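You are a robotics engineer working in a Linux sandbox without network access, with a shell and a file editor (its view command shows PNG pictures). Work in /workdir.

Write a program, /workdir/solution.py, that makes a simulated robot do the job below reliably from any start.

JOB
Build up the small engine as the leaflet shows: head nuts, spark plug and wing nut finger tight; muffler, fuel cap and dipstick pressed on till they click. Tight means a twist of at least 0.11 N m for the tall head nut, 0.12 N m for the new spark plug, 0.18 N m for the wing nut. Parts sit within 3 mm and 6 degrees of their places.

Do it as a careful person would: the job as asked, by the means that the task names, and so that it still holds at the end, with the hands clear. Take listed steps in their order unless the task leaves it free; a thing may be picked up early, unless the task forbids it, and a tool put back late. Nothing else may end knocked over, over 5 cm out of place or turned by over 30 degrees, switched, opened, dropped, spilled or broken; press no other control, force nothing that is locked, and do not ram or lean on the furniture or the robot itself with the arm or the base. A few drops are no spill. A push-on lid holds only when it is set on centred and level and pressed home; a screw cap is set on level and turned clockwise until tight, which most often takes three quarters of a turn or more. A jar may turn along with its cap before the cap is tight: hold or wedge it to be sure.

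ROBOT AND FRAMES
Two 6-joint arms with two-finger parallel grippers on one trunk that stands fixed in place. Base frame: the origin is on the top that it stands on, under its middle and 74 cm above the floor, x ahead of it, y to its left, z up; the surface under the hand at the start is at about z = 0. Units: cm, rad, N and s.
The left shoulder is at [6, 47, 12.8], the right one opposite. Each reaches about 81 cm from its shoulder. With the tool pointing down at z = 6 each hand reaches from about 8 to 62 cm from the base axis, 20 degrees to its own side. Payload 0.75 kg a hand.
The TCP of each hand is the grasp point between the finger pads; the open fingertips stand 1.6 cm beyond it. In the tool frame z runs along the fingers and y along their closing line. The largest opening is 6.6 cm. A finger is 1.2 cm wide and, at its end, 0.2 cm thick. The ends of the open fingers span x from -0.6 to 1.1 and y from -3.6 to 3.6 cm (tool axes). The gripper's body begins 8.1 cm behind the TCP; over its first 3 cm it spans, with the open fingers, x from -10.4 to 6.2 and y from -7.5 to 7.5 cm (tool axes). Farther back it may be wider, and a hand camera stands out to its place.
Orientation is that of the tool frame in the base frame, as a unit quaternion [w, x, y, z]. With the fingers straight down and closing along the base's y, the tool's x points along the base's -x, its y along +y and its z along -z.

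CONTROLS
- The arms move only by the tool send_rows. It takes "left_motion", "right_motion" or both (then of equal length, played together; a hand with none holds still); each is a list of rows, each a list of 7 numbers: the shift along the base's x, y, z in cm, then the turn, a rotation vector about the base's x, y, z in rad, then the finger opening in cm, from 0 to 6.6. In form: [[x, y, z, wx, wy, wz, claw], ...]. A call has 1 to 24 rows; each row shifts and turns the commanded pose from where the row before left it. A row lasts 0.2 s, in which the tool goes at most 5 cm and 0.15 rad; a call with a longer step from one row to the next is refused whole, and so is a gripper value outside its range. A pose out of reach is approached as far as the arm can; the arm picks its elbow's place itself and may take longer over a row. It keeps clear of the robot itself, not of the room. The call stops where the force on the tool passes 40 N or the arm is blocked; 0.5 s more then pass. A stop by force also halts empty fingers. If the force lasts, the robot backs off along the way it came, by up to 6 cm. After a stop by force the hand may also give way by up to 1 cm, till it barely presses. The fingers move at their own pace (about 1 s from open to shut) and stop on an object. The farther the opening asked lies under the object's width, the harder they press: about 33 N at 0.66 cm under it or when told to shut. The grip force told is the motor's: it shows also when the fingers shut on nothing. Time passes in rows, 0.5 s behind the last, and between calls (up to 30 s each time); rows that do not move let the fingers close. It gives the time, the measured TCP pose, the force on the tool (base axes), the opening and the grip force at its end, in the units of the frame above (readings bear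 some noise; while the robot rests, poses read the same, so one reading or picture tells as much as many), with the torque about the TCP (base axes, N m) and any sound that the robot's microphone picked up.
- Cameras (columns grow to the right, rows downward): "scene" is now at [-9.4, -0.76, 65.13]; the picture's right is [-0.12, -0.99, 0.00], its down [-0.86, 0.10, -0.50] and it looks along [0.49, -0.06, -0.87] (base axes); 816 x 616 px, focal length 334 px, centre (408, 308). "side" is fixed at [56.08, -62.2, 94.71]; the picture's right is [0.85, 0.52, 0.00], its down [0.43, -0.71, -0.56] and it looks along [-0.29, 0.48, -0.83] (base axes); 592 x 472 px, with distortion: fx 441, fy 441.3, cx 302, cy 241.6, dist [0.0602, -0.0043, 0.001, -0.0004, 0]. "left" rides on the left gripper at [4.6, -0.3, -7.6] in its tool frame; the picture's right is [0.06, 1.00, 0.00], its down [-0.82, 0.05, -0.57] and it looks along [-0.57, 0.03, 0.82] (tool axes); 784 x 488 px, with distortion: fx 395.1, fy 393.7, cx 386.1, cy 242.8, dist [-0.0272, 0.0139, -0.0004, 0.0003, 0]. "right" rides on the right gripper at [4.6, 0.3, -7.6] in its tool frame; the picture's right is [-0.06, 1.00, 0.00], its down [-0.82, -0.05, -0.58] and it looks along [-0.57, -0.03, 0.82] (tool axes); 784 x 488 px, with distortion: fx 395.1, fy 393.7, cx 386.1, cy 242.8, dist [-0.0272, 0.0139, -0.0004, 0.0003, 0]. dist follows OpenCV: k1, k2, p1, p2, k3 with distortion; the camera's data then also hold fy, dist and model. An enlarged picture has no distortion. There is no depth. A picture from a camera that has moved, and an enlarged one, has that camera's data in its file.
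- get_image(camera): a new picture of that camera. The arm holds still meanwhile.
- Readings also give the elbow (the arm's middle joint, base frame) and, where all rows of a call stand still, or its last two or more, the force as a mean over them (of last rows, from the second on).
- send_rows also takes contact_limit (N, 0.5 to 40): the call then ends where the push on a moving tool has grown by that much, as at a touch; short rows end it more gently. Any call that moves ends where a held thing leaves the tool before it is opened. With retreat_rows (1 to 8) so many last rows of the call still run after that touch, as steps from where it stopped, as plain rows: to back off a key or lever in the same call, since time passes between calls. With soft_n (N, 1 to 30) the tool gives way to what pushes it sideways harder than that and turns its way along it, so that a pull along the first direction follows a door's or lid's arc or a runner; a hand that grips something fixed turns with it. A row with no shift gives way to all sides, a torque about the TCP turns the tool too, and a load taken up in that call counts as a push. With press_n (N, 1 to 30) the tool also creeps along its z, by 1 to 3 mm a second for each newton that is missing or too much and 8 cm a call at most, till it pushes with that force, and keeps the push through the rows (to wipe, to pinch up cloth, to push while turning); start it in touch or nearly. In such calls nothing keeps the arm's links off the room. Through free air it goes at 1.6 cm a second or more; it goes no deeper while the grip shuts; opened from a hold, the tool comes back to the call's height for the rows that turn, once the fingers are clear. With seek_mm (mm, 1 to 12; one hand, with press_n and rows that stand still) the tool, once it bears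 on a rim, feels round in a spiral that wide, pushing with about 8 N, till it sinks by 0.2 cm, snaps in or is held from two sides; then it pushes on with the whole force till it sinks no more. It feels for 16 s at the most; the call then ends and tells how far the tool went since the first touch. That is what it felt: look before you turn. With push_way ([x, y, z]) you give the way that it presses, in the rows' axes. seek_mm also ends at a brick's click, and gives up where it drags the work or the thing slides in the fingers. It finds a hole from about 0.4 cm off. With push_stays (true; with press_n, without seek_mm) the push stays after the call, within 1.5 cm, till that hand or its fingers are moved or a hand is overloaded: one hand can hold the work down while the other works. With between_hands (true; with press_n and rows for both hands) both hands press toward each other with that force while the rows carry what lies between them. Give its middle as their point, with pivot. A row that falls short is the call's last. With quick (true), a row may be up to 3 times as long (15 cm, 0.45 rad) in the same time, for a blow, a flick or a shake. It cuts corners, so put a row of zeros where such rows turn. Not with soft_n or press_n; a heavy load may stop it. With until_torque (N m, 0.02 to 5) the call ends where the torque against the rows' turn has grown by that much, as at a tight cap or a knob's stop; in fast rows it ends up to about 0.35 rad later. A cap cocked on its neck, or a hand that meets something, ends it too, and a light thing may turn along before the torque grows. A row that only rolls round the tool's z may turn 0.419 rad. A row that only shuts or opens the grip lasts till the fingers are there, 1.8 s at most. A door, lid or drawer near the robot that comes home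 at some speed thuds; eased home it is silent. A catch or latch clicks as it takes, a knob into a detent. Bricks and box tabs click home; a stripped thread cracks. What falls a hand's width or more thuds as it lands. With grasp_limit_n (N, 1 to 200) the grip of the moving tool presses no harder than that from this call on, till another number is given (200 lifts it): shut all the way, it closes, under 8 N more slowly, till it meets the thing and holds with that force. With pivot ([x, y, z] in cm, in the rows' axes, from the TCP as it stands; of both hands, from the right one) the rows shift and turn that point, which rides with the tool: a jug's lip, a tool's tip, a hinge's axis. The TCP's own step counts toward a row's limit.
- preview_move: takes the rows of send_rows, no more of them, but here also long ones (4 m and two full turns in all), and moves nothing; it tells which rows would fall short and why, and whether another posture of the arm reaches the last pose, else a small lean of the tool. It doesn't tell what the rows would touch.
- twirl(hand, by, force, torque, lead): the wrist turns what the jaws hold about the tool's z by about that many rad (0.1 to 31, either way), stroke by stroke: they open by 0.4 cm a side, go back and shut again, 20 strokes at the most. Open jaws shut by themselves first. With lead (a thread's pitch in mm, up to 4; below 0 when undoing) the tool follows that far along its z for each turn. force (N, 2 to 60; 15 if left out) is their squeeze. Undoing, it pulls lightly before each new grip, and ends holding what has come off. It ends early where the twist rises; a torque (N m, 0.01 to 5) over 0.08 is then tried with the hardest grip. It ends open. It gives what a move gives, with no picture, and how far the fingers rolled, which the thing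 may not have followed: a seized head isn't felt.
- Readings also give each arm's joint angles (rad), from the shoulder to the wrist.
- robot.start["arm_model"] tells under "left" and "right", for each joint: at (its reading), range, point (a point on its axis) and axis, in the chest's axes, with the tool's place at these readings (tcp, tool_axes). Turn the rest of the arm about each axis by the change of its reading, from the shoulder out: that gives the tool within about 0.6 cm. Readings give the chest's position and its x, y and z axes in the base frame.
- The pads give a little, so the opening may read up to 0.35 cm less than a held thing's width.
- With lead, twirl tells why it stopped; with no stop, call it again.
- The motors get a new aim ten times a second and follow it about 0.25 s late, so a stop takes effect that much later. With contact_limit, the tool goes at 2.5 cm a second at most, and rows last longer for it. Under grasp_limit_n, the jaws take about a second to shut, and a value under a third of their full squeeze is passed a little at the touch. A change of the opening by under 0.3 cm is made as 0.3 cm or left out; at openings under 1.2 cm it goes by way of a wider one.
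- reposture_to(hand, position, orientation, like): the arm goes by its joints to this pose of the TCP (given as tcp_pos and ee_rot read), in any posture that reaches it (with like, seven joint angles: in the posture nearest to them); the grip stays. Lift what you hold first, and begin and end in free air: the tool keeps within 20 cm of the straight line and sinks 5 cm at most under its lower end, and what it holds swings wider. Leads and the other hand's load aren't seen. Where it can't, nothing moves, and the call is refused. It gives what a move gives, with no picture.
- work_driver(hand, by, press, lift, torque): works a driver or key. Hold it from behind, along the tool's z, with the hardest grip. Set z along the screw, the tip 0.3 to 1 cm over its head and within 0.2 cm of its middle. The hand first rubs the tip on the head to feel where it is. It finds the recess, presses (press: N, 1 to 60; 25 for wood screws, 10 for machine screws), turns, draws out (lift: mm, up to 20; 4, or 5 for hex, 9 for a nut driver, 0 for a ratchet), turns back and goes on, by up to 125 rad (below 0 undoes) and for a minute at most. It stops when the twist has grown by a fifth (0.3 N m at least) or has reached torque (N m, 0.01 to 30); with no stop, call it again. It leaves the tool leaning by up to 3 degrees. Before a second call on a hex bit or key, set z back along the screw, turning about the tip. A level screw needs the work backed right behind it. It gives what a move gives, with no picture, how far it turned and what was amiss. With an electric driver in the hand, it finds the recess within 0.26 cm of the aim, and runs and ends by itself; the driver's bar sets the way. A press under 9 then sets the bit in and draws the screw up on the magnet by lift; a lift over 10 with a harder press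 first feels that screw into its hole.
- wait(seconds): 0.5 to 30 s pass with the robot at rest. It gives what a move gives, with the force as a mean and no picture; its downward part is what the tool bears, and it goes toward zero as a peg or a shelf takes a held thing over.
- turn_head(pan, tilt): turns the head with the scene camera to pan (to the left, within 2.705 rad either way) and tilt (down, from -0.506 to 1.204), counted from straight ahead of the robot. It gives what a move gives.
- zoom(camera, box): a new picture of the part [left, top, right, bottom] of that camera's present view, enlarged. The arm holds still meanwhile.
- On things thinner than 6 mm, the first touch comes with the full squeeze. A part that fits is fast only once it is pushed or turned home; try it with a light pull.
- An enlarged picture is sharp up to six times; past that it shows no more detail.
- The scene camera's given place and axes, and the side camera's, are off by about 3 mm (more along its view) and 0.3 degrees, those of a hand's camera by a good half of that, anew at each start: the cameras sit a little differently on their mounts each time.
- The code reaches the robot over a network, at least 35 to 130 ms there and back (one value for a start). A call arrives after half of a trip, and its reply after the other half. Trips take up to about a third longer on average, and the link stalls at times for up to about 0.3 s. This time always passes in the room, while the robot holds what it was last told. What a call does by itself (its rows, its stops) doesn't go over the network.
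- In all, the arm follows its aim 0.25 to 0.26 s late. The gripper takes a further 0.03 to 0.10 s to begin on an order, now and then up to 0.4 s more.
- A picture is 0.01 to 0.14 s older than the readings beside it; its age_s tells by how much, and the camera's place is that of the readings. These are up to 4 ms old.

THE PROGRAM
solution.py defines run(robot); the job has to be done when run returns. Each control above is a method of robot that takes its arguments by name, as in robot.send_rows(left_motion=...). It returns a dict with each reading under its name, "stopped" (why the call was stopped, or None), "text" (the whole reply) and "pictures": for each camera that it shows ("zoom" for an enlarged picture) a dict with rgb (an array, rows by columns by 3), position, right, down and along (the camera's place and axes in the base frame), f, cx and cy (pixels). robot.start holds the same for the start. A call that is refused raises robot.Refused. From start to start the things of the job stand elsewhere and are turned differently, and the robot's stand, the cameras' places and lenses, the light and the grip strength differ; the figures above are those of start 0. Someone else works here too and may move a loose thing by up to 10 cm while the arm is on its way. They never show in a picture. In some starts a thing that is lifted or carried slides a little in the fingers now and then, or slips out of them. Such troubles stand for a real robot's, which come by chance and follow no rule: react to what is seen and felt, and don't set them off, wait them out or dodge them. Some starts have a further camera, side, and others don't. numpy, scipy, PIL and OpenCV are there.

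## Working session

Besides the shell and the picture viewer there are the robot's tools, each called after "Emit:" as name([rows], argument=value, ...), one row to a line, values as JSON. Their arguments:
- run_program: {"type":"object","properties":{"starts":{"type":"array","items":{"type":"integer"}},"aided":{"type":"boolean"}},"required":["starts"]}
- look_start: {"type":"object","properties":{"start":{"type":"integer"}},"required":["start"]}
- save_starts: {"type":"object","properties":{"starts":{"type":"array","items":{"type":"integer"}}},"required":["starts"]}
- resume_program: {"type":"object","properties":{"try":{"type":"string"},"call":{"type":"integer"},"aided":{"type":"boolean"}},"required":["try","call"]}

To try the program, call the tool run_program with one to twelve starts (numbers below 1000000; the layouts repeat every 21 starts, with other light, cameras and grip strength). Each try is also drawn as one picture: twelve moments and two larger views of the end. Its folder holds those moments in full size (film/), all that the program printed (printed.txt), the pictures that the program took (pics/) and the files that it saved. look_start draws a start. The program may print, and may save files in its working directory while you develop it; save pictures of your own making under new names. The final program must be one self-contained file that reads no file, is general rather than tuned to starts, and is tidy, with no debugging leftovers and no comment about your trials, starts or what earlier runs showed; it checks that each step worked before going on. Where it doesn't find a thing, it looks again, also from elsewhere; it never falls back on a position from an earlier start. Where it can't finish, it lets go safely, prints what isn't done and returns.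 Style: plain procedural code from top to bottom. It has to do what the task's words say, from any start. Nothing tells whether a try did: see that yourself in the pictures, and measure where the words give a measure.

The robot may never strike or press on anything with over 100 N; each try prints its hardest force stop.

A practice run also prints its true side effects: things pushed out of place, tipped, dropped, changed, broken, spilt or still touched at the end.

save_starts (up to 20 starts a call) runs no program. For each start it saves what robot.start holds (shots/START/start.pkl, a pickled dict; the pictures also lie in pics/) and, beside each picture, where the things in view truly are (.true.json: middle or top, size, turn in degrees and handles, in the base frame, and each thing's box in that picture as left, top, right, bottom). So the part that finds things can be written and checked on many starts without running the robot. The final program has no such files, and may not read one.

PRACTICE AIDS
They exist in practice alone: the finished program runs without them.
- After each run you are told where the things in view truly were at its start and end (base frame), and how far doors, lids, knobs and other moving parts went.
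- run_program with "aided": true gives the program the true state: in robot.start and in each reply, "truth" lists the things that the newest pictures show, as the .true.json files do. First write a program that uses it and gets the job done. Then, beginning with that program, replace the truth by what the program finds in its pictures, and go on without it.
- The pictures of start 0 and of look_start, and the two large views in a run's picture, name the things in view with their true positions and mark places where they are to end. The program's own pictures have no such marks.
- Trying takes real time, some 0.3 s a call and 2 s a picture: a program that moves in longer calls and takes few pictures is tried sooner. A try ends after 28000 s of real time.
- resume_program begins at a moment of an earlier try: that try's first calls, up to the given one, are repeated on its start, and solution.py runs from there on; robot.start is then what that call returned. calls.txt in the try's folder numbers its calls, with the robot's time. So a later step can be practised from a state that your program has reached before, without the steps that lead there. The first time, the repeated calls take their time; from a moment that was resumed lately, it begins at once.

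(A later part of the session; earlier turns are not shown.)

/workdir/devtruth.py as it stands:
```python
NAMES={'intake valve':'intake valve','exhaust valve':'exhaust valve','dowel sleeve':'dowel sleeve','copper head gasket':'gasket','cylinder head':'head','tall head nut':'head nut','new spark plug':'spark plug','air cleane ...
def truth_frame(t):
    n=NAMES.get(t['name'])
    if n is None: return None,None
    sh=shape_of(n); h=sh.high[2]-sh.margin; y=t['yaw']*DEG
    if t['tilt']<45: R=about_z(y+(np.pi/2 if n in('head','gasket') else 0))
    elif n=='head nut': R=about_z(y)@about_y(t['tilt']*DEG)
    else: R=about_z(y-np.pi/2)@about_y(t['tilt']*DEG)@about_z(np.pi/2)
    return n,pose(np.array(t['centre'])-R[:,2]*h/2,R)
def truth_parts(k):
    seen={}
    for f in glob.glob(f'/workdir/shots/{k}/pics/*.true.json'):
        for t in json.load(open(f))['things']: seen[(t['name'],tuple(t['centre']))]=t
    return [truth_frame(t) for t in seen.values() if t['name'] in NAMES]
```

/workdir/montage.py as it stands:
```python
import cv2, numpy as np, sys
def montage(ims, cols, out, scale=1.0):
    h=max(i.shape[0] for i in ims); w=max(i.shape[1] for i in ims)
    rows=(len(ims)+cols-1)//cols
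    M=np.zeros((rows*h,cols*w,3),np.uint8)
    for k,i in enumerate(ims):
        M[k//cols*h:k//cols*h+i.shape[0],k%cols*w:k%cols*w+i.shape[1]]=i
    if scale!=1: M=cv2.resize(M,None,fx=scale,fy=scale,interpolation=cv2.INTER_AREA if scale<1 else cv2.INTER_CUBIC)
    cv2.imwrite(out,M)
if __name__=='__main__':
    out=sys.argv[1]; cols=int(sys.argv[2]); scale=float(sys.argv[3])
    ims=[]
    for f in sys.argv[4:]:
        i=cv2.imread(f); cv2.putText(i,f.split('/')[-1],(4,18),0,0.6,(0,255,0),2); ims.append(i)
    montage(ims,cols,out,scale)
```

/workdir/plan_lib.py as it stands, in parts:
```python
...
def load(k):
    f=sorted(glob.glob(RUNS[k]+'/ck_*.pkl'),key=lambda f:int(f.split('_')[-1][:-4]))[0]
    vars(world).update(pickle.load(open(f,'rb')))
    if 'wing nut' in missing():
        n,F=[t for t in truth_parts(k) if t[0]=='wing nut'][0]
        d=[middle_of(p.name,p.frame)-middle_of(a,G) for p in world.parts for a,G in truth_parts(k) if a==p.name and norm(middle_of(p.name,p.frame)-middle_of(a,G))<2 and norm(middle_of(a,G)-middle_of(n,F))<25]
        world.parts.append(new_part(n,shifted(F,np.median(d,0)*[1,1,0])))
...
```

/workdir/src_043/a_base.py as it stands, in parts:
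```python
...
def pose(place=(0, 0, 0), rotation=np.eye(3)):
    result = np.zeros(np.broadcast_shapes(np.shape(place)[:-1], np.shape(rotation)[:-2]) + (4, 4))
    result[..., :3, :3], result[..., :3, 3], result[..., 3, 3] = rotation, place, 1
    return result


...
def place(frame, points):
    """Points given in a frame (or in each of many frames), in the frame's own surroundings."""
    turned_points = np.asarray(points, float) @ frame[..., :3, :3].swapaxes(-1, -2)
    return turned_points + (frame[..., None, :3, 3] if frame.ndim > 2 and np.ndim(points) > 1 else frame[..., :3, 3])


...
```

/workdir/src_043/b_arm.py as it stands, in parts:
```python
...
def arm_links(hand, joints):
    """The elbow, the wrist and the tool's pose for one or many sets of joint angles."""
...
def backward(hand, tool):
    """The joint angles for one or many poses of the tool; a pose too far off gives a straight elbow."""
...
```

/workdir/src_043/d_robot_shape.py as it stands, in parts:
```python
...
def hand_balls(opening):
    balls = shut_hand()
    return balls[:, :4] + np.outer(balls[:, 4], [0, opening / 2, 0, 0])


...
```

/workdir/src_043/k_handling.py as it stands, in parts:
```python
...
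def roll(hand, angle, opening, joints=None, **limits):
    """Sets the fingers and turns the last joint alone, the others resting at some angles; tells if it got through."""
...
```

View /workdir/runs/044_start3/film.png

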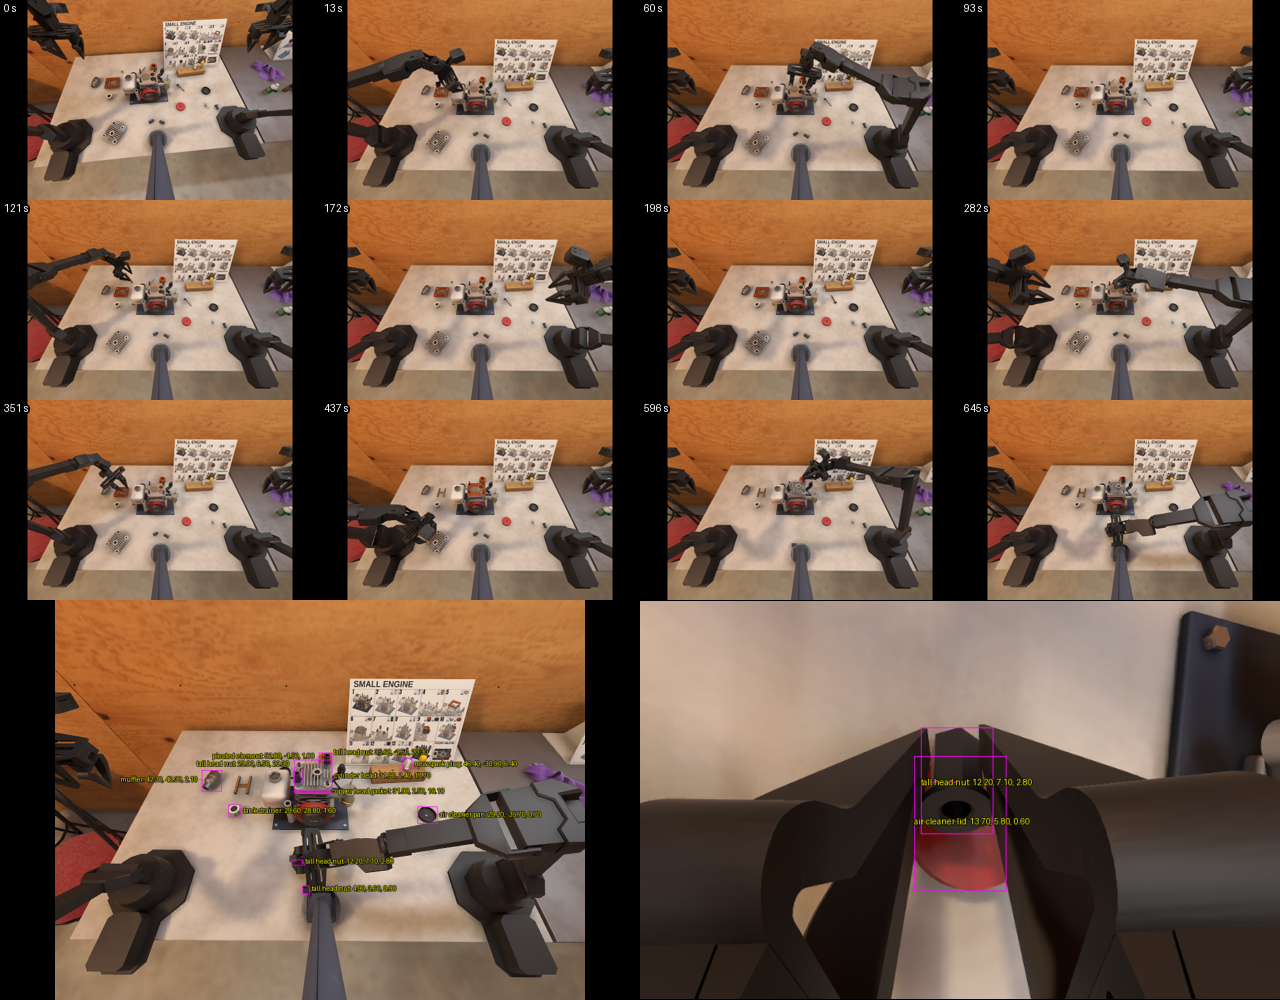

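```bash
cd /workdir && ./lg 044_start14 95 156 | cut -c1-230 | grep -av "   !" | head -30; python3 rawlog.py 044_start14 98 112 right | cut -c1-250; grep -n "margin" src/c_solids.py src/f_things.py | head; cat plan_lib.py | head -40; cat dev.py
```

```text
[97|168s] seated intake valve -0.04 0.63 n 206 at [0.05 -0.05 -0.03] tilt 1.4
[97|168s] == checkpoint done intake valve
[97|168s] STEP exhaust valve
[97|168s] plan exhaust valve at [16.9 -2.8 0.3] 2.64 right lean 45 [0. 0. 3.7] [1.7 0.3 2.1 -1.1 0.7 -1.2] [1.3 0.3 1.5 -0.8 1. 1.3]
[101|182s] part exhaust valve 0.81 n 141 off [-0.13 0.13 -0.08] [0.1 -0.2 -0.3]
[102|182s] ! send_rows right hand out of reach, approached as far as the arm can=row 4 (row 4: the arm would meet the robot's body; short by 0.3 cm an
[104|184s] ! send_rows right hand out of reach, approached as far as the arm can=row 1 (row 1: the arm would meet the robot's body; short by 0.3 cm an
[111|191s] part exhaust valve 0.77 n 268 off [-0.14 0.09 -0.] [-0.2 0.2 -0.3]
[112|191s] ! send_rows right hand out of reach, approached as far as the arm can=row 1 (row 1: the arm would meet the robot's body; short by 0.6 cm an
[114|192s] ! send_rows right hand out of reach, approached as far as the arm can=row 1 (row 1: the arm would meet the robot's body; short by 2.2 cm an
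[115|193s] ! send_rows right hand out of reach, approached as far as the arm can=row 1 (row 1: the arm would meet the robot's body; short by 0.9 cm an
[116|194s] ! send_rows right hand out of reach, approached as far as the arm can=row 1 (row 1: the arm would meet the robot's body; short by 0.6 cm an
[121|199s] part exhaust valve 0.77 n 396 off [-0.13 0.09 -0.03] [-0.1 0.1 -0.3]
[122|199s] ! send_rows right hand out of reach, approached as far as the arm can=row 4 (row 4: the arm would meet the robot's body; short by 0.8 cm an
[124|202s] ! send_rows right hand out of reach, approached as far as the arm can=row 1 (row 1: the arm would meet the robot's body; short by 3.5 cm an
[125|202s] ! send_rows right hand out of reach, approached as far as the arm can=row 1 (row 1: the arm would meet the robot's body; short by 0.9 cm an
[126|203s] ! send_rows right hand out of reach, approached as far as the arm can=row 1 (row 1: the arm would meet the robot's body; short by 0.6 cm an
[130|208s] TROUBLE the fingers do not get down to the exhaust valve ['bring:261', 'take:188']
[132|218s] STEP exhaust valve
[132|218s] plan exhaust valve at [16.8 -2.8 0.3] 3.21 right lean 45 [0. 0. 3.7] [1.6 0.3 2.2 -1.4 0.5 -0.8] [1.3 0.3 1.5 -0.8 1. 1.3]
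[135|229s] part exhaust valve 0.81 n 130 off [0.02 0.11 -0.15] [0.4 -0.6 -0.2]
[142|237s] part exhaust valve 0.76 n 253 off [-0.01 0.02 -0.03] [0. -0.1 -0.1]
[146|240s] part exhaust valve 0.79 n 382 off [-0. 0.05 -0.06] [0.2 -0.4 -0.3]
[150|244s] fingers (0,) w=0.43 g=33.3 F=[-0.7, -0.5, 0.0] M=[0.04, 0.1, 0.13]
[152|245s] held exhaust valve 0.89 (0.89/0.89) n 49 off [-0.02 -0.07 -0.01] [-0.2 -0.2 0.2] w=0.43
[156|256s] DROP exhaust valve row 2 of 37 hand at [12. -10. 12.] [([16.0, -5.0, 1.0], 84)]
[156|256s] TROUBLE dropped on purpose ['bring:262', '<lambda>:48']
[156|256s] STEP exhaust valve
98 send_r   -> [33.1, -1.33, 21.36] q [0.764, 0.744, 0.0, 0.688, 0.826, 1.829, -1.676] F [-11.1, -10.7, -4.1] [0.04, -0.14, 0.01]  []
99 send_r 24 [-12.82  -7.2   -6.12] -> [20.26, -8.54, 15.23] q [1.466, 0.04, 0.0, 1.895, -0.632, 1.037, -1.576] F [2.0, 9.8, -0.1] [-0.14, 0.08, 0.04]  []
100 send_r 7 [-11.15   2.39  -9.97] -> [9.42, -6.26, 5.98] q [1.765, 0.178, 0.0, 2.112, -0.948, 0.764, -1.271] F [0.5, 1.7, 3.9] [-0.13, 0.03, -0.03]  []
102 send_r 4 [ 1.67  1.01 -2.17] -> [10.62, -5.9, 3.8] q [1.731, 0.241, 0.0, 2.114, -1.004, 0.723, -1.234] F [-0.1, -6.0, 2.9] [-0.14, -0.01, 0.04]  ['right hand out of reach, approached as far as the arm can']
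103 repost   -> [10.67, -5.94, 3.8] q [1.731, 0.241, 0.0, 2.112, -1.004, 0.724, -1.234] F [1.3, -1.7, -0.6] [-0.01, -0.02, 0.23]  []
104 send_r 1 [ 0.28  0.41 -0.46] -> [10.63, -5.9, 3.69] q [1.731, 0.243, 0.0, 2.112, -1.004, 0.724, -1.232] F [1.3, -7.6, 3.0] [-0.1, -0.04, -0.02]  ['right hand out of reach, approached as far as the arm can']
105 send_r 1 [ 0.01  0.2  -0.1 ] -> [10.57, -5.64, 3.77] q [1.731, 0.244, 0.0, 2.11, -1.016, 0.712, -1.23] F [-0.9, -3.2, 3.0] [-0.13, -0.02, 0.0]  []
106 send_r 1 [ 0.09 -0.04 -0.16] -> [10.57, -5.63, 3.78] q [1.731, 0.244, 0.0, 2.11, -1.018, 0.712, -1.23] F [-1.3, -2.2, 2.3] [-0.12, -0.09, -0.05]  []
107 send_r 1 [ 0.05 -0.05 -0.19] -> [10.58, -5.62, 3.77] q [1.731, 0.244, 0.0, 2.11, -1.018, 0.712, -1.23] F [-0.5, -2.0, 3.1] [-0.1, -0.03, 0.0]  []
108 send_r 1 [ 0.06 -0.02 -0.14] -> [10.58, -5.62, 3.77] q [1.731, 0.244, 0.0, 2.11, -1.018, 0.712, -1.23] F [-0.5, -1.1, 2.9] [-0.14, -0.03, -0.02]  []
109 send_r 1 [ 0.07  0.01 -0.12] -> [10.59, -5.62, 3.77] q [1.731, 0.244, 0.0, 2.11, -1.018, 0.712, -1.23] F [-1.0, -1.5, 2.6] [-0.1, -0.02, -0.01]  []
110 send_r 1 [ 0.05 -0.02 -0.14] -> [10.59, -5.62, 3.76] q [1.73, 0.244, 0.0, 2.11, -1.018, 0.712, -1.23] F [-1.3, -1.5, 2.9] [-0.12, -0.03, -0.02]  []
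112 send_r 3 [ 1.1   0.64 -1.63] -> [10.59, -5.62, 3.76] q [1.73, 0.244, 0.0, 2.11, -1.018, 0.712, -1.23] F [0.0, -1.6, 1.4] [-0.1, -0.01, -0.03]  ['right hand out of reach, approached as far as the arm can']
src/c_solids.py:115:def build(solids, pitch, step, margin):
src/c_solids.py:118:    low = np.min([box[0] for box in boxes], 0) - margin
src/c_solids.py:119:    high = np.max([box[1] for box in boxes], 0) + margin
src/c_solids.py:120:    grid = np.full(np.ceil((high - low) / step).astype(int) + 1, margin, np.float32)
src/c_solids.py:124:        first = np.floor((box[0] - margin - low) / step + 1e-6).astype(int)
src/c_solids.py:125:        last = np.minimum(np.ceil((box[1] + margin - low) / step).astype(int) + 1, grid.shape)
src/c_solids.py:132:    grid = np.round(grid.clip(-margin, margin) * 127 / margin).astype(np.int8)
src/c_solids.py:133:    return SimpleNamespace(grid=grid, low=low, high=high, step=step, margin=margin, solids=solids,
src/c_solids.py:134:                           middle=(low + high) / 2, size=norm(high - low - 2 * margin) / 2,
src/c_solids.py:143:    """Signed distance of points (in the shape's frame) from it, at most the shape's margin."""
from dev import *
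RUNS={int(d.split('start')[1]):d for d in sorted(glob.glob('/workdir/runs/02[89]_start*')+glob.glob('/workdir/runs/03[01]_start*'))}
import dev
def cb(hand,joints,op):
    tool=forward(hand,joints); b=place(tool,hand_balls(3.0)[:,:3]); r=norm(b[...,:2]-SHOULDER[hand][:2],axis=-1)-hand_balls(3.0)[:,3]
    return norm(place(tool,[(0,3.2,-4),(0,-3.2,-4)])-SHOULDER[hand]*[1,1,0],axis=-1).min()>15.5
dev.clears_base=cb
def load(k):
    f=sorted(glob.glob(RUNS[k]+'/ck_*.pkl'),key=lambda f:int(f.split('_')[-1][:-4]))[0]
    vars(world).update(pickle.load(open(f,'rb')))
    if 'wing nut' in missing():
        n,F=[t for t in truth_parts(k) if t[0]=='wing nut'][0]
        d=[middle_of(p.name,p.frame)-middle_of(a,G) for p in world.parts for a,G in truth_parts(k) if a==p.name and norm(middle_of(p.name,p.frame)-middle_of(a,G))<2 and norm(middle_of(a,G)-middle_of(n,F))<25]
        world.parts.append(new_part(n,shifted(F,np.median(d,0)*[1,1,0])))
STEPS=[(name,seat) for name,kind in KINDS.items() for seat in kind.seats]
def seat_it(part,seat): part.seat,part.seated,part.frame=seat,True,world.engine@seat
def why(part,more=()):
    obs=things([part])
    for hand in HANDS:
        bests=[]; n=0
        for g in [*grasps_of(part.name),*more]:
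            P=pick_options(part,hand,g,pick_frames(part)@g.tool); ok=np.isfinite(P.costs); n+=ok.sum()
            if ok.any():
                r=arm_room(hand,P.joints[ok].reshape(-1,6),open_width(g),obs).reshape(ok.sum(),-1); i=r.min(1).argmax()
                bests.append((r[i].min(),g,P.joints[ok][i,r[i].argmin()],r[i].argmin(),P.costs[ok][i],P.joints[ok][i]))
        for r,g,q,st,c,Q in sorted(bests,key=lambda b:-b[0])[:3]:
            e,w,T=arm_links(hand,q); B=hand_balls(open_width(g)); rows=[]
            for o in [None]+obs:
                rr=room_around(place(T,B[:,:3])[:,None],B[:,3:],[o] if o else []); i=rr.argmin()
                if o is None: base=rr[i]
                fr=room_around((w+(e-w)*np.linspace(0,.6,6)[:,None])[None],3.5,[o] if o else [])[0]
                if rr[i]<.3 and (o is None or rr[i]<base): rows.append((o[0] if o else 'post',round(rr[i],2),B[i,:3].round(1).tolist()))
                if fr<.3: rows.append((o[0] if o else 'post','forearm',round(fr,2)))
            print('     ',hand,n,'reachable; room',round(r,2),'cost',round(c,2),'stage',st,'tilt',round(180-tilt(T)/DEG),'grip',g.at,'base',cb(hand,Q,3),q,*rows)
def upto(k,name):
    load(k)
    for n,seat in STEPS:
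        ps=[p for p in world.parts if p.name==n and not p.seated]
        if n==name: ps[0].seat=seat; return ps[0]
        seat_it(ps[0],seat)
import glob, pickle, json, time, sys
def load_src(g, upto='z'):
    for f in sorted(glob.glob('/workdir/src/*.py')):
        if f.split('/')[-1][0]<=upto: exec(compile(open(f).read(),f,'exec'),g)
load_src(globals())
np.set_printoptions(precision=2,suppress=True,linewidth=170)
from montage import montage
from cam import loadcam, loadrun
def draw(view,items,scale=1,crop=None,gain=1.0,label=None):
    """items: (shape,frame[,colour]); crop: (point, half size cm)"""
    im=cv2.convertScaleAbs(view.rgb[:,:,::-1],alpha=gain); o=np.zeros(2)
    if crop is not None:
        c=project(view,np.array(crop[0],float)); r=crop[1]*pixels_per_cm(view,np.array(crop[0],float)); scale=crop[2]/(2*r); o=c-r
        im=cv2.warpAffine(im,np.c_[np.eye(2)*scale,-o*scale],(crop[2],crop[2]),flags=cv2.INTER_CUBIC)
    else: im=cv2.warpAffine(im,np.c_[np.eye(2)*scale,[0,0]],tuple((view.size*scale).astype(int)),flags=cv2.INTER_CUBIC)
    for it in items:
        e=visible_edges(it[0],it[1],view)
        for u in (project(view,place(it[1],e[:,:3]))-o)*scale: cv2.circle(im,(int(u[0]*16),int(u[1]*16)),14,it[2] if len(it)>2 else (0,255,0),-1,cv2.LINE_AA,4)
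    if label: cv2.putText(im,label,(4,18),0,0.55,(255,255,0),2)
    return im
exec(open('/workdir/devtruth.py').read())
exec(open('/workdir/harness.py').read())
world.lifted=set()
```

```bash
cd /workdir && ./lg 044_start17 330 470 | cut -c1-200 | grep -a -A22 "STEP gasket" | head -60;  ./lg 044_start17 650 660 | cut -c1-200 | head; ./lg 044_start9 1506 1530 | cut -c1-200 | head -14
```

```text
[651|847s] over seat [0.02 0.03 0.78] w=1.43 g=32.8 F=[6.7, 11.9, 3.7] M=[-0.07, 0.11, 0.0]
[651|847s] over seat [0.02 0.03 0.78] w=1.43 g=32.8 F=[6.7, 11.9, 3.7] M=[-0.07, 0.11, 0.0]
[652|849s] fingers (2.5300000000000002,) w=2.52 g=0.1 F=[0.8, 2.2, 1.0] M=[-0.06, 0.1, -0.02]
[656|851s] seated head nut 0.73 0.68 n 577 at [-0.03 0. 0.71] tilt 0.3
[656|851s] == checkpoint done head nut
[656|851s] STEP spark plug
[656|851s] plan spark plug at [45.3 -29.2 2.8] inf
[656|851s] plan spark plug at [45.3 -29.2 2.8] inf
[656|851s] plan spark plug at [45.3 -29.2 2.8] inf
[656|851s] plan spark plug at [45.3 -29.2 2.8] inf
[1506|1778s] seated dipstick None 0.18 n 428 at [-0.1 -0.04 6.91] tilt 1.7
[1506|1778s] find_fallen dipstick 21 s [39.6 -6.5 2.7] 110
[1506|1778s] plan dipstick at [38.9 -1.9 4.4] inf
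[1506|1778s] plan dipstick at [38.9 -1.9 4.4] 4.36 right lean 68 [0. 0. 4.] [0.6 0.6 1.6 0.9 0.9 -1.7] [1.5 0.9 0.9 -0.3 1.4 2.]
[1509|1814s] part dipstick 0.62 n 100 off [-0.09 0.24 -0.43] [-8.2 -1.8 1.5]
[1509|1814s] plan dipstick at [38.7 -1.5 3.1] inf
[1509|1814s] plan dipstick at [38.7 -1.5 3.1] 4.43 right lean 63 [0. 0. 4.] [0.6 0.6 1.5 0.8 1. -1.7] [1.5 0.9 0.9 -0.4 1.4 1.9]
[1511|1821s] part dipstick 0.63 n 101 off [-0.11 0.11 0.06] [0.2 -0. 0.4]
[1516|1825s] part dipstick 0.62 n 202 off [-0.07 0.03 0.12] [0.3 -0. 0.4]
[1518|1826s] part dipstick 0.61 n 297 off [-0.03 -0.1 0.22] [-0. -0.1 0.5]
[1523|1832s] fingers (0,) w=0.24 g=33.3 F=[4.3, 3.7, -0.1] M=[-0.08, 0.02, 0.0]
[1525|1833s] held dipstick 0.68 (0.19/0.68) n 52 off [-0.06 -0.12 0.02] [-4.6 -1.2 -9.2] w=0.24
[1525|1833s] TROUBLE there is no free way ['bring:259', 'put_down:240', 'travel:261', 'free_way:253']
[1525|1833s] TROUBLE clear there is no free way ['set_aside:81', 'put_down:240', 'travel:261', 'free_way:253']
```

```bash
cd /workdir && ./lg 044_start17 | cut -c1-200 | awk '/STEP gasket/{p=1} /STEP head nut/{p=0} p' | head -50; grep -n "build(" src/*.py; ls runs/044_start17/ov | grep -i "gasket\|head_0" | head -30
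```

```text
[316|444s] STEP gasket
[316|444s] plan gasket at [46.4 27. 1.2] 1.45 left lean 0 [-3.2 -0.2 0.1] [-0.5 0.4 1.8 0. 1. 1.6] [-1.1 0.5 1. -0. 1.7 0.5]
[319|453s] part gasket 0.85 n 202 off [-0.03 0.07 -0.03] [0. 0.1 -0.2]
[321|455s] part gasket 0.77 n 397 off [-0.05 0.06 -0.09] [0.1 0.3 -0.2]
[323|457s] part gasket 0.78 n 587 off [-0.05 0.07 -0.06] [0.1 0. -0.2]
[325|462s] fingers (0,) w=2.62 g=12.5 F=[-1.6, 1.9, 0.3] M=[-0.05, -0.08, 0.02]
[327|464s] held gasket 0.78 (0.78/0.79) n 153 off [-0.02 0.2 -0.03] [-0.5 -0. -0.1] w=2.62
[332|472s] held gasket 0.72 (0.72/0.72) n 680 off [-0.02 0.01 0.05] [0.1 0.1 0.1] w=2.62
[336|474s] held gasket 0.71 (0.71/0.71) n 675 off [0.01 0.04 -0.02] [-0.1 0. 0.1] w=2.62
[344|482s] over seat [-0.06 -0. 2.81] w=2.62 g=12.6 F=[8.3, -17.0, 5.0] M=[0.13, -0.02, 0.13]
[344|482s] over seat [-0.06 -0. 2.81] w=2.62 g=12.6 F=[8.3, -17.0, 5.0] M=[0.13, -0.02, 0.13]
[345|484s] over seat [-0.07 -0.02 1.08] w=2.62 g=12.7 F=[8.2, -16.1, 4.2] M=[0.08, 0.09, 0.1]
[345|484s] over seat [-0.07 -0.02 1.08] w=2.62 g=12.7 F=[8.2, -16.1, 4.2] M=[0.08, 0.09, 0.1]
[346|485s] fingers (3.52,) w=3.53 g=0.1 F=[-4.1, 7.0, -4.9] M=[-0.07, -0.08, 0.0]
[350|487s] seated gasket 0.33 0.76 n 807 at [0.13 0.11 0.36] tilt 4.4
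[350|487s] == checkpoint done gasket
[350|487s] STEP head
[350|487s] plan head at [49.6 10.1 -0.] 0.45 left lean 15 [0. -0.08 2.75] [-0.7 0.7 1.2 0.1 1. -0.2] [-1.1 0.5 1. 0.2 1.6 -1.1]
[353|496s] part head 0.74 n 902 off [-0.03 0.08 -0.05] [0.1 0.2 0.]
[356|499s] part head 0.70 n 1726 off [-0.02 0.09 -0.02] [0.1 0.2 0.]
[362|505s] part head 0.68 n 2486 off [-0.02 0.07 -0.04] [0.1 0.2 -0.]
[371|517s] fingers (0,) w=4.96 g=3.1 F=[7.4, -6.7, 0.9] M=[0.15, 0.11, -0.01]
[373|520s] fingers (0,) w=4.91 g=32.5 F=[1.1, -0.7, -0.7] M=[-0.13, 0.21, -0.06]
[375|521s] held head 0.71 (0.71/0.71) n 712 off [-0.05 0. 0.01] [-0.1 -0.1 0.1] w=4.91
[380|529s] held head 0.62 (0.62/0.62) n 2130 off [0.04 -0.02 0.03] [-0.1 -0.4 -0.2] w=4.91
[386|533s] held head 0.64 (0.64/0.64) n 2136 off [-0.03 0. 0.] [0. -0.4 -0.1] w=4.91
[394|542s] over seat [0.01 0.07 2.29] w=4.91 g=31.7 F=[10.5, -21.7, 4.8] M=[0.15, 0.06, -0.04]
[394|542s] over seat [0.01 0.07 2.29] w=4.91 g=31.7 F=[10.5, -21.7, 4.8] M=[0.15, 0.06, -0.04]
[395|545s] over seat [0.03 0.02 0.55] w=4.91 g=31.5 F=[7.9, -18.1, 3.6] M=[0.05, -0.12, 0.03]
[402|550s] over seat [-0.05 -0.05 0.3] w=4.91 g=31.9 F=[2.0, -7.9, 14.5] M=[0.22, 0.3, 0.03]
[403|552s] fingers (5.31,) w=5.29 g=0.0 F=[-4.2, 7.5, 0.4] M=[-0.02, -0.04, -0.09]
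[407|553s] seated head 0.27 0.70 n 2556 at [0.09 -0.08 0.31] tilt 4.4
[407|553s] == checkpoint done head
src/c_solids.py:115:def build(solids, pitch, step, margin):
src/f_things.py:107:    return build(SOLIDS[name], np.clip(size / 40, 0.1, 0.3), max(min(size / 100, 0.15), size / 170, 0.05), 0.3)
src/f_things.py:113:    return build(SOLIDS[name], 0.8, 0.2 if name in KINDS else 0.3, 5.0 if name == 'engine' else 3.0)
0319_81_see_gasket_0.85.jpg
0321_82_see_gasket_0.77.jpg
0323_83_see_gasket_0.78.jpg
0327_84_held_gasket_0.78.jpg
0332_86_held_gasket_0.72.jpg
0332_87_held_gasket_0.72.jpg
0332_88_held_gasket_0.72.jpg
0336_90_held_gasket_0.71.jpg
0336_91_held_gasket_0.71.jpg
0336_92_held_gasket_0.71.jpg
0350_93_set_gasket_0.76.jpg
0350_94_set_gasket_0.76.jpg
0350_95_set_gasket_0.76.jpg
0353_96_see_head_0.74.jpg
0356_97_see_head_0.70.jpg
0362_98_see_head_0.68.jpg
0375_99_held_head_0.71.jpg
0380_01_held_head_0.62.jpg
0380_02_held_head_0.62.jpg
0380_03_held_head_0.62.jpg
0386_05_held_head_0.64.jpg
0386_06_held_head_0.64.jpg
0386_07_held_head_0.64.jpg
0407_08_set_head_0.70.jpg
0407_09_set_head_0.70.jpg
0407_10_set_head_0.70.jpg
```

```bash
cd /workdir && rm -f v/a.png; python3 sheet.py 3 420 runs/044_start17/ov/0350_9*_set_gasket* runs/044_start17/ov/0407_*_set_head*; sed -n 1,125p src/f_things.py | cut -c1-200
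```

```text
# ---------------------------------------------------------------- the engine (origin under its deck)

DECK = 16.0
STUDS = [(-3.0, 4.0), (3.6, -4.0), (3.0, 4.0), (-3.6, -4.0)]
SEATS = {'intake valve': (-1.6, -2.6, 1.34), 'exhaust valve': (1.6, -2.6, 1.14)}
NECK, OIL_TUBE, CARBURETTOR, SPIGOT = (1.2, 11.2), (-6.8, 7.0), (-3.0, -10.5), (6.6, -8.8)


def engine_solids():
    solids = [prism(oblong(-8.5, 8.5, -11.5, 13.5), 0, 0.5),
              prism(oblong(-5.0, 5.0, -6.5, 6.5, 1.0), 0.3, 9.1, edges=False),
              prism(oblong(-4.6, 4.6, -5.1, 5.1, 1.0), 8.5, DECK - 0.5, edges=False),
              prism(oblong(-4.7, 4.7, -5.2, 5.2, 1.0), DECK - 0.6, DECK),
              rod(2.34, DECK - 0.15, DECK + 1, (0, 1.3), hollow=True, edges=False),
              rod(2.32, DECK - 1, DECK, (0, 1.3))]
    solids += [prism(polygon(0.58, 6, (x, y)), 0.3, 1.06) for x in (-7.2, 7.2) for y in (-10.2, 12.2)]
    for x, y, radius in SEATS.values():
        solids += [lathe([(0, 9), (0.33, 9), (0.33, DECK - 1.2), (radius, DECK - 0.2), (radius, 17), (0, 17)],
                         (x, y), hollow=True, edges=False), ring(radius, DECK, (x, y))]
    for stud in STUDS[:2]:
        solids += [rod(0.6, DECK - 0.7, 17, stud, hollow=True, edges=False), ring(0.6, DECK, stud)]
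    solids += [lathe([(0, 15), (0.38, 15), (0.38, 19.1), (0.29, 19.23), (0, 19.23)], stud) for stud in STUDS]
    return solids + [
        prism(oblong(-4.9, 5.2, 7.4, 14.7, 1.0), 7.6, 14.4, edges=False),
        rod(1.54, 10, 15, NECK, hollow=True, edges=False),
        lathe([(1.54, 13.9), (1.84, 13.9), (1.84, 15.7), (1.54, 15.7)], NECK),
        lathe([(0.6, 4), (0.98, 4), (0.98, 13.5), (0.6, 13.5)], OIL_TUBE),
        lathe([(0, 8.6), (1.7, 8.6), (2.0, 10.45), (1.6, 10.75), (1.6, 14.8), (2.02, 14.8), (2.02, 15.0),
               (0.28, 15.0), (0.28, 20.1), (0.18, 20.2), (0, 20.2)], CARBURETTOR),
        pipe(1.2, (*CARBURETTOR, 12.6), (-3, -4, 12.6), edges=False),
        lathe([(0, 12.5), (1.34, 12.5), (1.34, 12.8), (0.86, 12.8), (0.86, 14.4), (0.76, 14.5), (0, 14.5)], SPIGOT),
        pipe(0.85, (*SPIGOT, 12.6), (*SPIGOT, 11.1), edges=False),
        pipe(0.85, (*SPIGOT, 11.1), (2.5, -4.5, 11.6), edges=False),
        pipe(5.4, (-7.05, 0, 6.4), (-4.85, 0, 6.4)),
        pipe(4.0, (-8.7, 0, 6.4), (-7, 0, 6.4), edges=False),
        pipe(0.6, (-7.7, -2.6, 11.5), (-7.7, -5.4, 9.5), edges=False),
        pipe(0.4, (5.6, 8, 7.9), (5.6, -6, 8.1), edges=False), pipe(0.4, (5.6, -6, 8.1), (-2, -10, 9.1), edges=False),
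        pipe(1.0, (4, 0, 6.4), (8.4, 0, 6.4), edges=False)]


# ---------------------------------------------------------------- the parts (origin at the foot, z up as fitted)

PLUG_HOLE = (0.0, -1.2)
HEAD_FOOT = DECK + 0.2
BOSS, PLUG_BOSS = 2.0, 3.0
STAND_TOP, RACK_TOP, RACK_HOLES = 1.2, 4.0, (-7.2, -2.4, 2.4, 7.2)


def valve_solids(radius):
    return [lathe([(0, 0), (0.2, 0), (0.29, 0.12), (0.29, 5.88), (radius, 6.8), (radius, 7), (0, 7)])]


def gasket_solids():
    holes = [(0.64, stud) for stud in STUDS] + [(2.35, (0, 1.3)), (2.0, (0, -1.4)), (1.27, (-1.6, -2.6)), (1.27, (1.6, -2.6))]
    return [prism(oblong(-4.7, 4.7, -5.2, 5.2, 1.0), 0, 0.2)] + \
        [solid for radius, at in holes for solid in (rod(radius, -1, 1, at, hollow=True, edges=False), ring(radius, 0.2, at))]


def head_solids():
    solids = [prism(oblong(-4.7, 4.7, -5.2, 5.2, 1.0), 0, 1.15)]
    for y in 0.9 * np.arange(-5.5, 6):
        spans = [(-1.55, 1.55)] if abs(y) > 3 else [(-4.55, -1.2), (1.2, 4.55)] if y < 0 else [(-4.55, 4.55)]
        solids += [prism(oblong(*span, y - 0.14, y + 0.14), 0.8, 2.4 if abs(y) > 3 else 2.9) for span in spans]
    for at, inner, outer, top in [*zip(STUDS, (0.63, 0.63, 0.47, 0.47), [1.08] * 4, [BOSS] * 4), (PLUG_HOLE, 0.71, 1.35, PLUG_BOSS)]:
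        solids += [rod(inner, -1, 4, at, hollow=True, edges=False), lathe([(inner, 0), (outer, 0), (outer, top), (inner, top)], at)]
    return solids


def wing_nut_solids():
    wing = np.array([(0.7, 0.24), (1.09, 0.24), (1.77, 1.24), (1.6, 2.0), (0.9, 1.9), (0.7, 0.85)])
    return [lathe([(0.32, 0), (0.74, 0), (0.74, 0.92), (0.32, 0.92)])] + \
        [prism(wing * [side, 1], -0.175, 0.175, pose(rotation=about_x(90 * DEG))) for side in (-1, 1)]


SOLIDS = {
    'engine': engine_solids(),
    'intake valve': valve_solids(1.2),
    'exhaust valve': valve_solids(1.0),
    'dowel sleeve': [lathe([(0.44, 0), (0.5, 0), (0.6, 0.4), (0.6, 1.0), (0.5, 1.4), (0.44, 1.4)])],
    'gasket': gasket_solids(),
    'head': head_solids(),
    'head nut': [rod(1.05, 0, 0.25), prism(polygon(0.866, 6), 0.1, 2.8), rod(0.43, -1, 4, hollow=True, edges=False),
                 ring(0.43, 2.8), ring(0.43, 0)],
    'spark plug': [lathe([(0, 0), (0.6, 0), (0.69, 0.12), (0.69, 1.25), (0.97, 1.25), (0.97, 1.8), (0, 1.8)]), prism(polygon(1.205, 6), 1.7, 2.66),
                   lathe([(0, 2.5), (0.62, 2.5), (0.6, 6.02), (0.33, 6.3), (0.31, 7.0), (0.21, 7.2), (0, 7.2)])],
    'pan': [lathe([(0.32, 0), (2.9, 0), (2.9, 1.3), (2.75, 1.3), (2.75, 0.2), (0.32, 0.2)])],
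    'element': [lathe([(1.4, 0), (2.55, 0), (2.55, 3.6), (1.4, 3.6)]), ring(2.53, 0.38), ring(2.53, 3.22)],
    'lid': [lathe([(2.7, 0), (2.9, 0), (2.9, 0.9), (2.76, 1.2), (0.34, 1.2), (0.34, 1.0), (2.7, 1.0)])],
    'wing nut': wing_nut_solids(),
    'strainer': [lathe([(0, 0), (1.2, 0), (1.33, 0.25), (1.33, 3.0), (1.7, 3.0), (1.7, 3.2), (1.12, 3.2), (1.12, 0.3), (0, 0.3)])],
    'fuel cap': [lathe([(1.9, 0), (2.35, 0), (2.35, 1.75), (0, 2.0), (0, 1.3), (1.9, 1.3)])],
    'dipstick': [lathe([(0, 0), (0.19, 0), (0.19, 6.3), (0.58, 6.8), (0.58, 7.7), (1.15, 7.7), (1.15, 9.67), (0.86, 10), (0, 10)])],
    'muffler': [lathe([(1.0, 0), (1.34, 0), (1.34, 1.9), (2.09, 2.7), (2.09, 4.4), (2.17, 4.6), (2.09, 4.8), (2.09, 6.8),
                       (1.59, 7.5), (0, 7.5), (0, 1.8), (1.0, 1.8)])],
    'rack': [prism(oblong(-2.8, 2.8, -10, 10), 0, RACK_TOP)] + [ring(0.35, RACK_TOP, (0, y)) for y in RACK_HOLES],
    'leaflet': [prism([(0, 0), (19, 0), (15, 26.4)], -21, 21, pose(rotation=about_x(90 * DEG)))],
    'stand': [prism(oblong(-4.8, 4.8, y - 0.42, y + 0.42), 0, STAND_TOP) for y in (-1.8, 2.55)] + [prism(oblong(-0.8, 0.8, -1.8, 2.5), 0, 0.6)],
}


@lru_cache(None)
def shape_of(name):
    """The fine shape, for the pictures."""
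    size = max(np.ptp(solid_box(solid), axis=0).max() for solid in SOLIDS[name])
    return build(SOLIDS[name], np.clip(size / 40, 0.1, 0.3), max(min(size / 100, 0.15), size / 170, 0.05), 0.3)


@lru_cache(None)
def bulk_of(name):
    """The coarse shape, for keeping clear."""
    return build(SOLIDS[name], 0.8, 0.2 if name in KINDS else 0.3, 5.0 if name == 'engine' else 3.0)


def kind(seats, entry, let_go, grips, rests, perches=(), folds=0, spread=0.8, squeeze=200, stop=0.0, thread=None, top=None):
    """What the job needs to know of a kind of part.

    seats: its places on the engine. entry: how high above the seat it first meets the engine.
    let_go: the heights at which it may be let go, the best first.
    rests: the tilts and spins at which it may be set down. perches: others at which it may be found.
    folds: its symmetry, 0 if round. spread: how far the fingers open to let go. squeeze: the hardest grip that it bears.
    stop: how high it stays until it is screwed down along its thread, or pressed home on its top.
    """
    return SimpleNamespace(seats=[pose(seat) for seat in seats], entry=entry, let_go=let_go, grips=grips, rests=rests,
```

View /workdir/v/a.png

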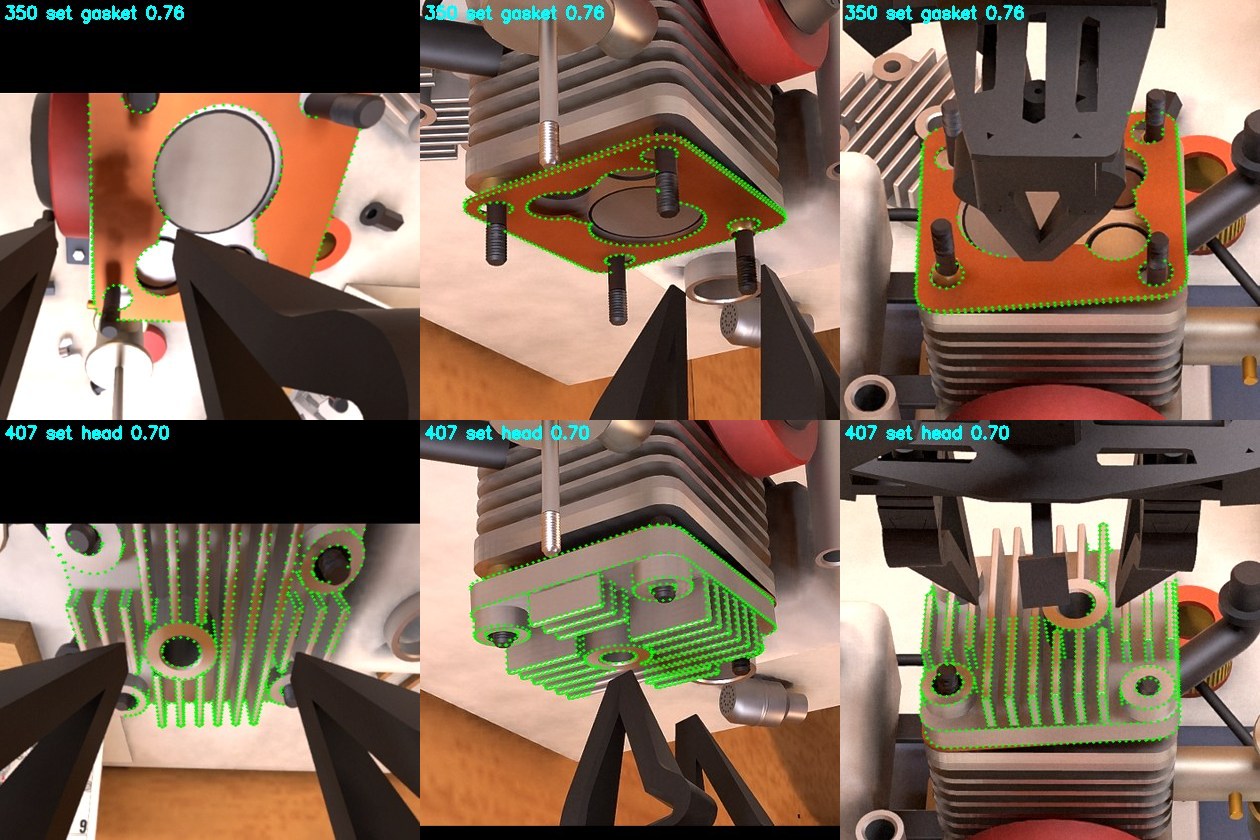

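```bash
cd /workdir && cat > t_post.py <<'E'
from dev import *
import re
world.errors=np.zeros(40)
rows=[]
for f in sorted(glob.glob('runs/0[234]*_start*/log.pkl')):
    try: L=pickle.load(open(f,'rb'))
    except Exception: continue
    for n,name,k,r in L:
        for h in HANDS:
            if h+'_tcp_pos' not in r or not (h+'_motion' in k or k.get('hand')==h): continue
            T=pose(r[h+'_tcp_pos'],Rotation.from_quat(np.roll(r[h+'_ee_rot'],-1)).as_matrix())
            if norm(T[:2,3])>26: continue
            B=hand_balls(r[h+'_gripper_width']); P=place(T,B[:,:3]); d=norm(P[:,:2],axis=1)-B[:,3]; i=d.argmin()
            low=P[:,2]<6.5; dl=d[low].min() if low.any() else 99
            e,w,_=arm_links(h,backward(h,T)); fa=norm((w+(e-w)*np.linspace(0,1,20)[:,None])[:,:2],axis=1).min()
            hit=any('meet the robot' in str(v) for a,v in r.items() if 'out of reach' in a)
            rows.append((d[i],hit,f.split('/')[1],n,h,B[i,:3].round(1),P[i].round(1),round(dl,1),round(fa,1)))
rows.sort(key=lambda r:r[0])
seen=set()
for r in rows:
    key=(r[2],r[3]//25,r[1])
    if key in seen or not (r[1] or r[0]<6.5): continue
    seen.add(key); print(f'{r[0]:.1f}',*r[1:])
E
python3 t_post.py | head -50
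```

```text
1.3 False 037_start12 1210 right [ -3.6  -2.4 -21. ] [ 2.3  0.6 30.5] 99 6.3
1.5 True 044_start9 1093 left [  2.   -7.5 -11.2] [ 2.5  0.1 12.5] 8.7 9.1
1.5 False 044_start9 1094 left [  2.   -7.5 -11.2] [ 2.5  0.2 12.5] 8.7 9.1
1.7 False 036_start7 1281 right [ -3.6  -2.4 -21. ] [ 2.7 -0.1 25.7] 99 6.3
2.1 False 044_start14 130 right [-1.  -7.5 -8. ] [ 1.4 -2.7 10. ] 6.8 13.2
2.1 True 044_start14 126 right [-1.  -7.5 -8. ] [ 1.5 -2.7 10. ] 6.8 13.2
2.1 True 044_start14 122 right [-1.  -7.5 -8. ] [ 1.4 -2.8 10. ] 6.8 13.2
2.1 False 044_start14 123 right [-1.  -7.5 -8. ] [ 1.5 -2.8 10. ] 6.8 13.2
2.2 False 039_start18 395 left [ -3.6  -0.8 -21. ] [ 3.1  0.3 23.3] 99 5.1
2.4 False 044_start3 529 right [  2.   -7.5 -11.2] [ 2.7  2.1 12.8] 8.3 9.8
2.4 True 044_start3 528 right [  2.   -7.5 -11.2] [ 2.7  2.  12.8] 8.4 9.9
2.4 False 037_start14 96 right [ 2.  -7.5 -8. ] [ 2.4 -2.3 13.9] 8.7 13.9
2.6 False 036_start4 676 right [ -3.6   2.4 -21. ] [ 3.5  1.  27.2] 99 6.0
2.8 False 039_start20 11 left [  2.9  -2.4 -21. ] [ 3.5  1.6 39.4] 99 7.7
2.9 False 039_start32 1109 right [  2.9  -2.4 -21. ] [ 2.8  2.7 23.8] 8.5 6.7
3.0 False 039_start19 928 right [-9.6  2.8 -9.9] [ 3.2 -2.4 18.3] 7.7 12.6
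3.0 False 039_start19 473 right [ 6.2  1.3 -8.7] [ 4.   0.5 14.6] 11.3 7.6
3.0 False 029_start0 751 right [  2.9  -2.4 -21. ] [ 3.1  2.6 28. ] 99 5.7
3.1 False 044_start17 1165 right [ -3.6   2.4 -21. ] [ 3.9  1.4 26.3] 99 6.1
3.2 False 029_start10 810 right [ -3.6  -2.4 -21. ] [ 3.4 -2.4 20.3] 99 6.5
3.2 False 032_start9 142 left [-2.  -7.5 -8. ] [3.7 1.9 9.5] 8.4 14.4
3.2 False 034_start2 148 right [-10.6  -2.8 -12.6] [ 2.5  3.5 10.2] 17.3 8.6
3.3 False 044_start9 576 left [-10.6  -2.8 -12.6] [ 4.2  0.5 16.5] 13.3 13.2
3.3 False 033_start14 222 left [  2.9   0.8 -21. ] [ 3.5 -2.5 20.6] 99 5.2
3.3 False 037_start16 698 right [ 6.2 -1.3 -8.7] [ 4.1  1.2 13.5] 6.3 12.9
3.3 False 034_start1 119 left [-2.  -7.5 -8. ] [ 1.8  3.9 11.3] 8.4 15.1
3.3 False 034_start1 128 left [-1.  -7.5 -8. ] [2.5 3.5 8.5] 8.2 14.2
3.4 False 039_start19 476 right [ 6.2  1.3 -8.7] [ 4.3  0.9 11.9] 10.5 7.9
3.4 False 037_start16 731 right [ -3.6   2.4 -21. ] [ 3.3  2.8 24.1] 99 5.9
3.4 False 044_start9 725 right [ -3.6   2.4 -21. ] [ 3.6  2.5 26.7] 99 6.4
3.4 False 044_start9 1109 right [ 2.   7.5 -8. ] [ 3.2  3.1 13.4] 8.4 9.7
3.5 False 040_start3 981 right [ -3.6  -0.8 -21. ] [ 4.5  0.3 23.9] 99 6.7
3.5 False 034_start8 791 right [ -3.6  -2.4 -21. ] [ 3.7 -2.5 21.6] 99 7.2
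3.5 False 044_start9 1125 right [ 2.   7.5 -8. ] [ 3.2  3.2 10.5] 6.7 9.8
3.5 False 037_start16 803 right [ -3.6   2.4 -21. ] [ 3.4  2.9 24.2] 99 6.0
3.5 False 040_start6 302 left [-9.6  2.8 -9.9] [ 0.9  4.5 14.1] 10.5 11.2
3.6 False 044_start9 574 left [-10.6  -2.8 -12.6] [ 4.5  0.4 13.5] 11.8 13.4
3.6 False 039_start19 1027 right [-2.  -7.5 -8. ] [ 4.5  1.1 10.6] 5.6 12.5
3.7 False 043_start7 410 right [ -2.    7.5 -11.2] [ 4.6 -0.8  9.7] 6.9 10.9
3.7 False 036_start0 886 right [ 6.2  1.3 -8.7] [ 4.5 -1.2 13.3] 7.1 11.1
3.7 False 037_start14 573 right [ -2.    7.5 -11.2] [ 4.  -2.5 14.3] 10.8 11.8
3.8 False 040_start4 1028 left [  2.9  -2.4 -21. ] [ 4.1  2.4 24.8] 12.3 8.2
3.8 False 037_start14 575 right [ -2.    7.5 -11.2] [ 4.1 -2.4 11.5] 9.1 11.9
3.8 False 037_start12 1199 right [ -3.6  -2.4 -21. ] [ 4.2  2.2 35.3] 99 8.2
3.8 False 039_start19 567 left [ 6.2  0.  -8.7] [ 4.   2.6 15.8] 11.3 9.5
3.8 False 029_start2 341 left [  2.   -7.5 -11.2] [ 3.6 -3.1 15.8] 10.6 10.9
3.8 False 036_start6 239 left [  2.   -7.5 -11.2] [ 3.5  3.3 15.2] 9.6 12.4
3.8 False 036_start6 672 right [ -3.6  -2.4 -17.6] [ 1.4 -4.6 15.4] 99 7.8
3.8 False 039_start23 168 right [-10.6  -2.8 -12.6] [ 3.8  3.  11. ] 16.8 11.8
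3.9 False 039_start23 87 left [  2.9  -2.4 -21. ] [ 4.3  2.2 21.6] 13.7 8.4Traceback (most recent call last):
  File "/workdir/t_post.py", line 23, in <module>
    seen.add(key); print(f'{r[0]:.1f}',*r[1:])
                   ~~~~~^^^^^^^^^^^^^^^^^^^^^^
BrokenPipeError: [Errno 32] Broken pipe
```

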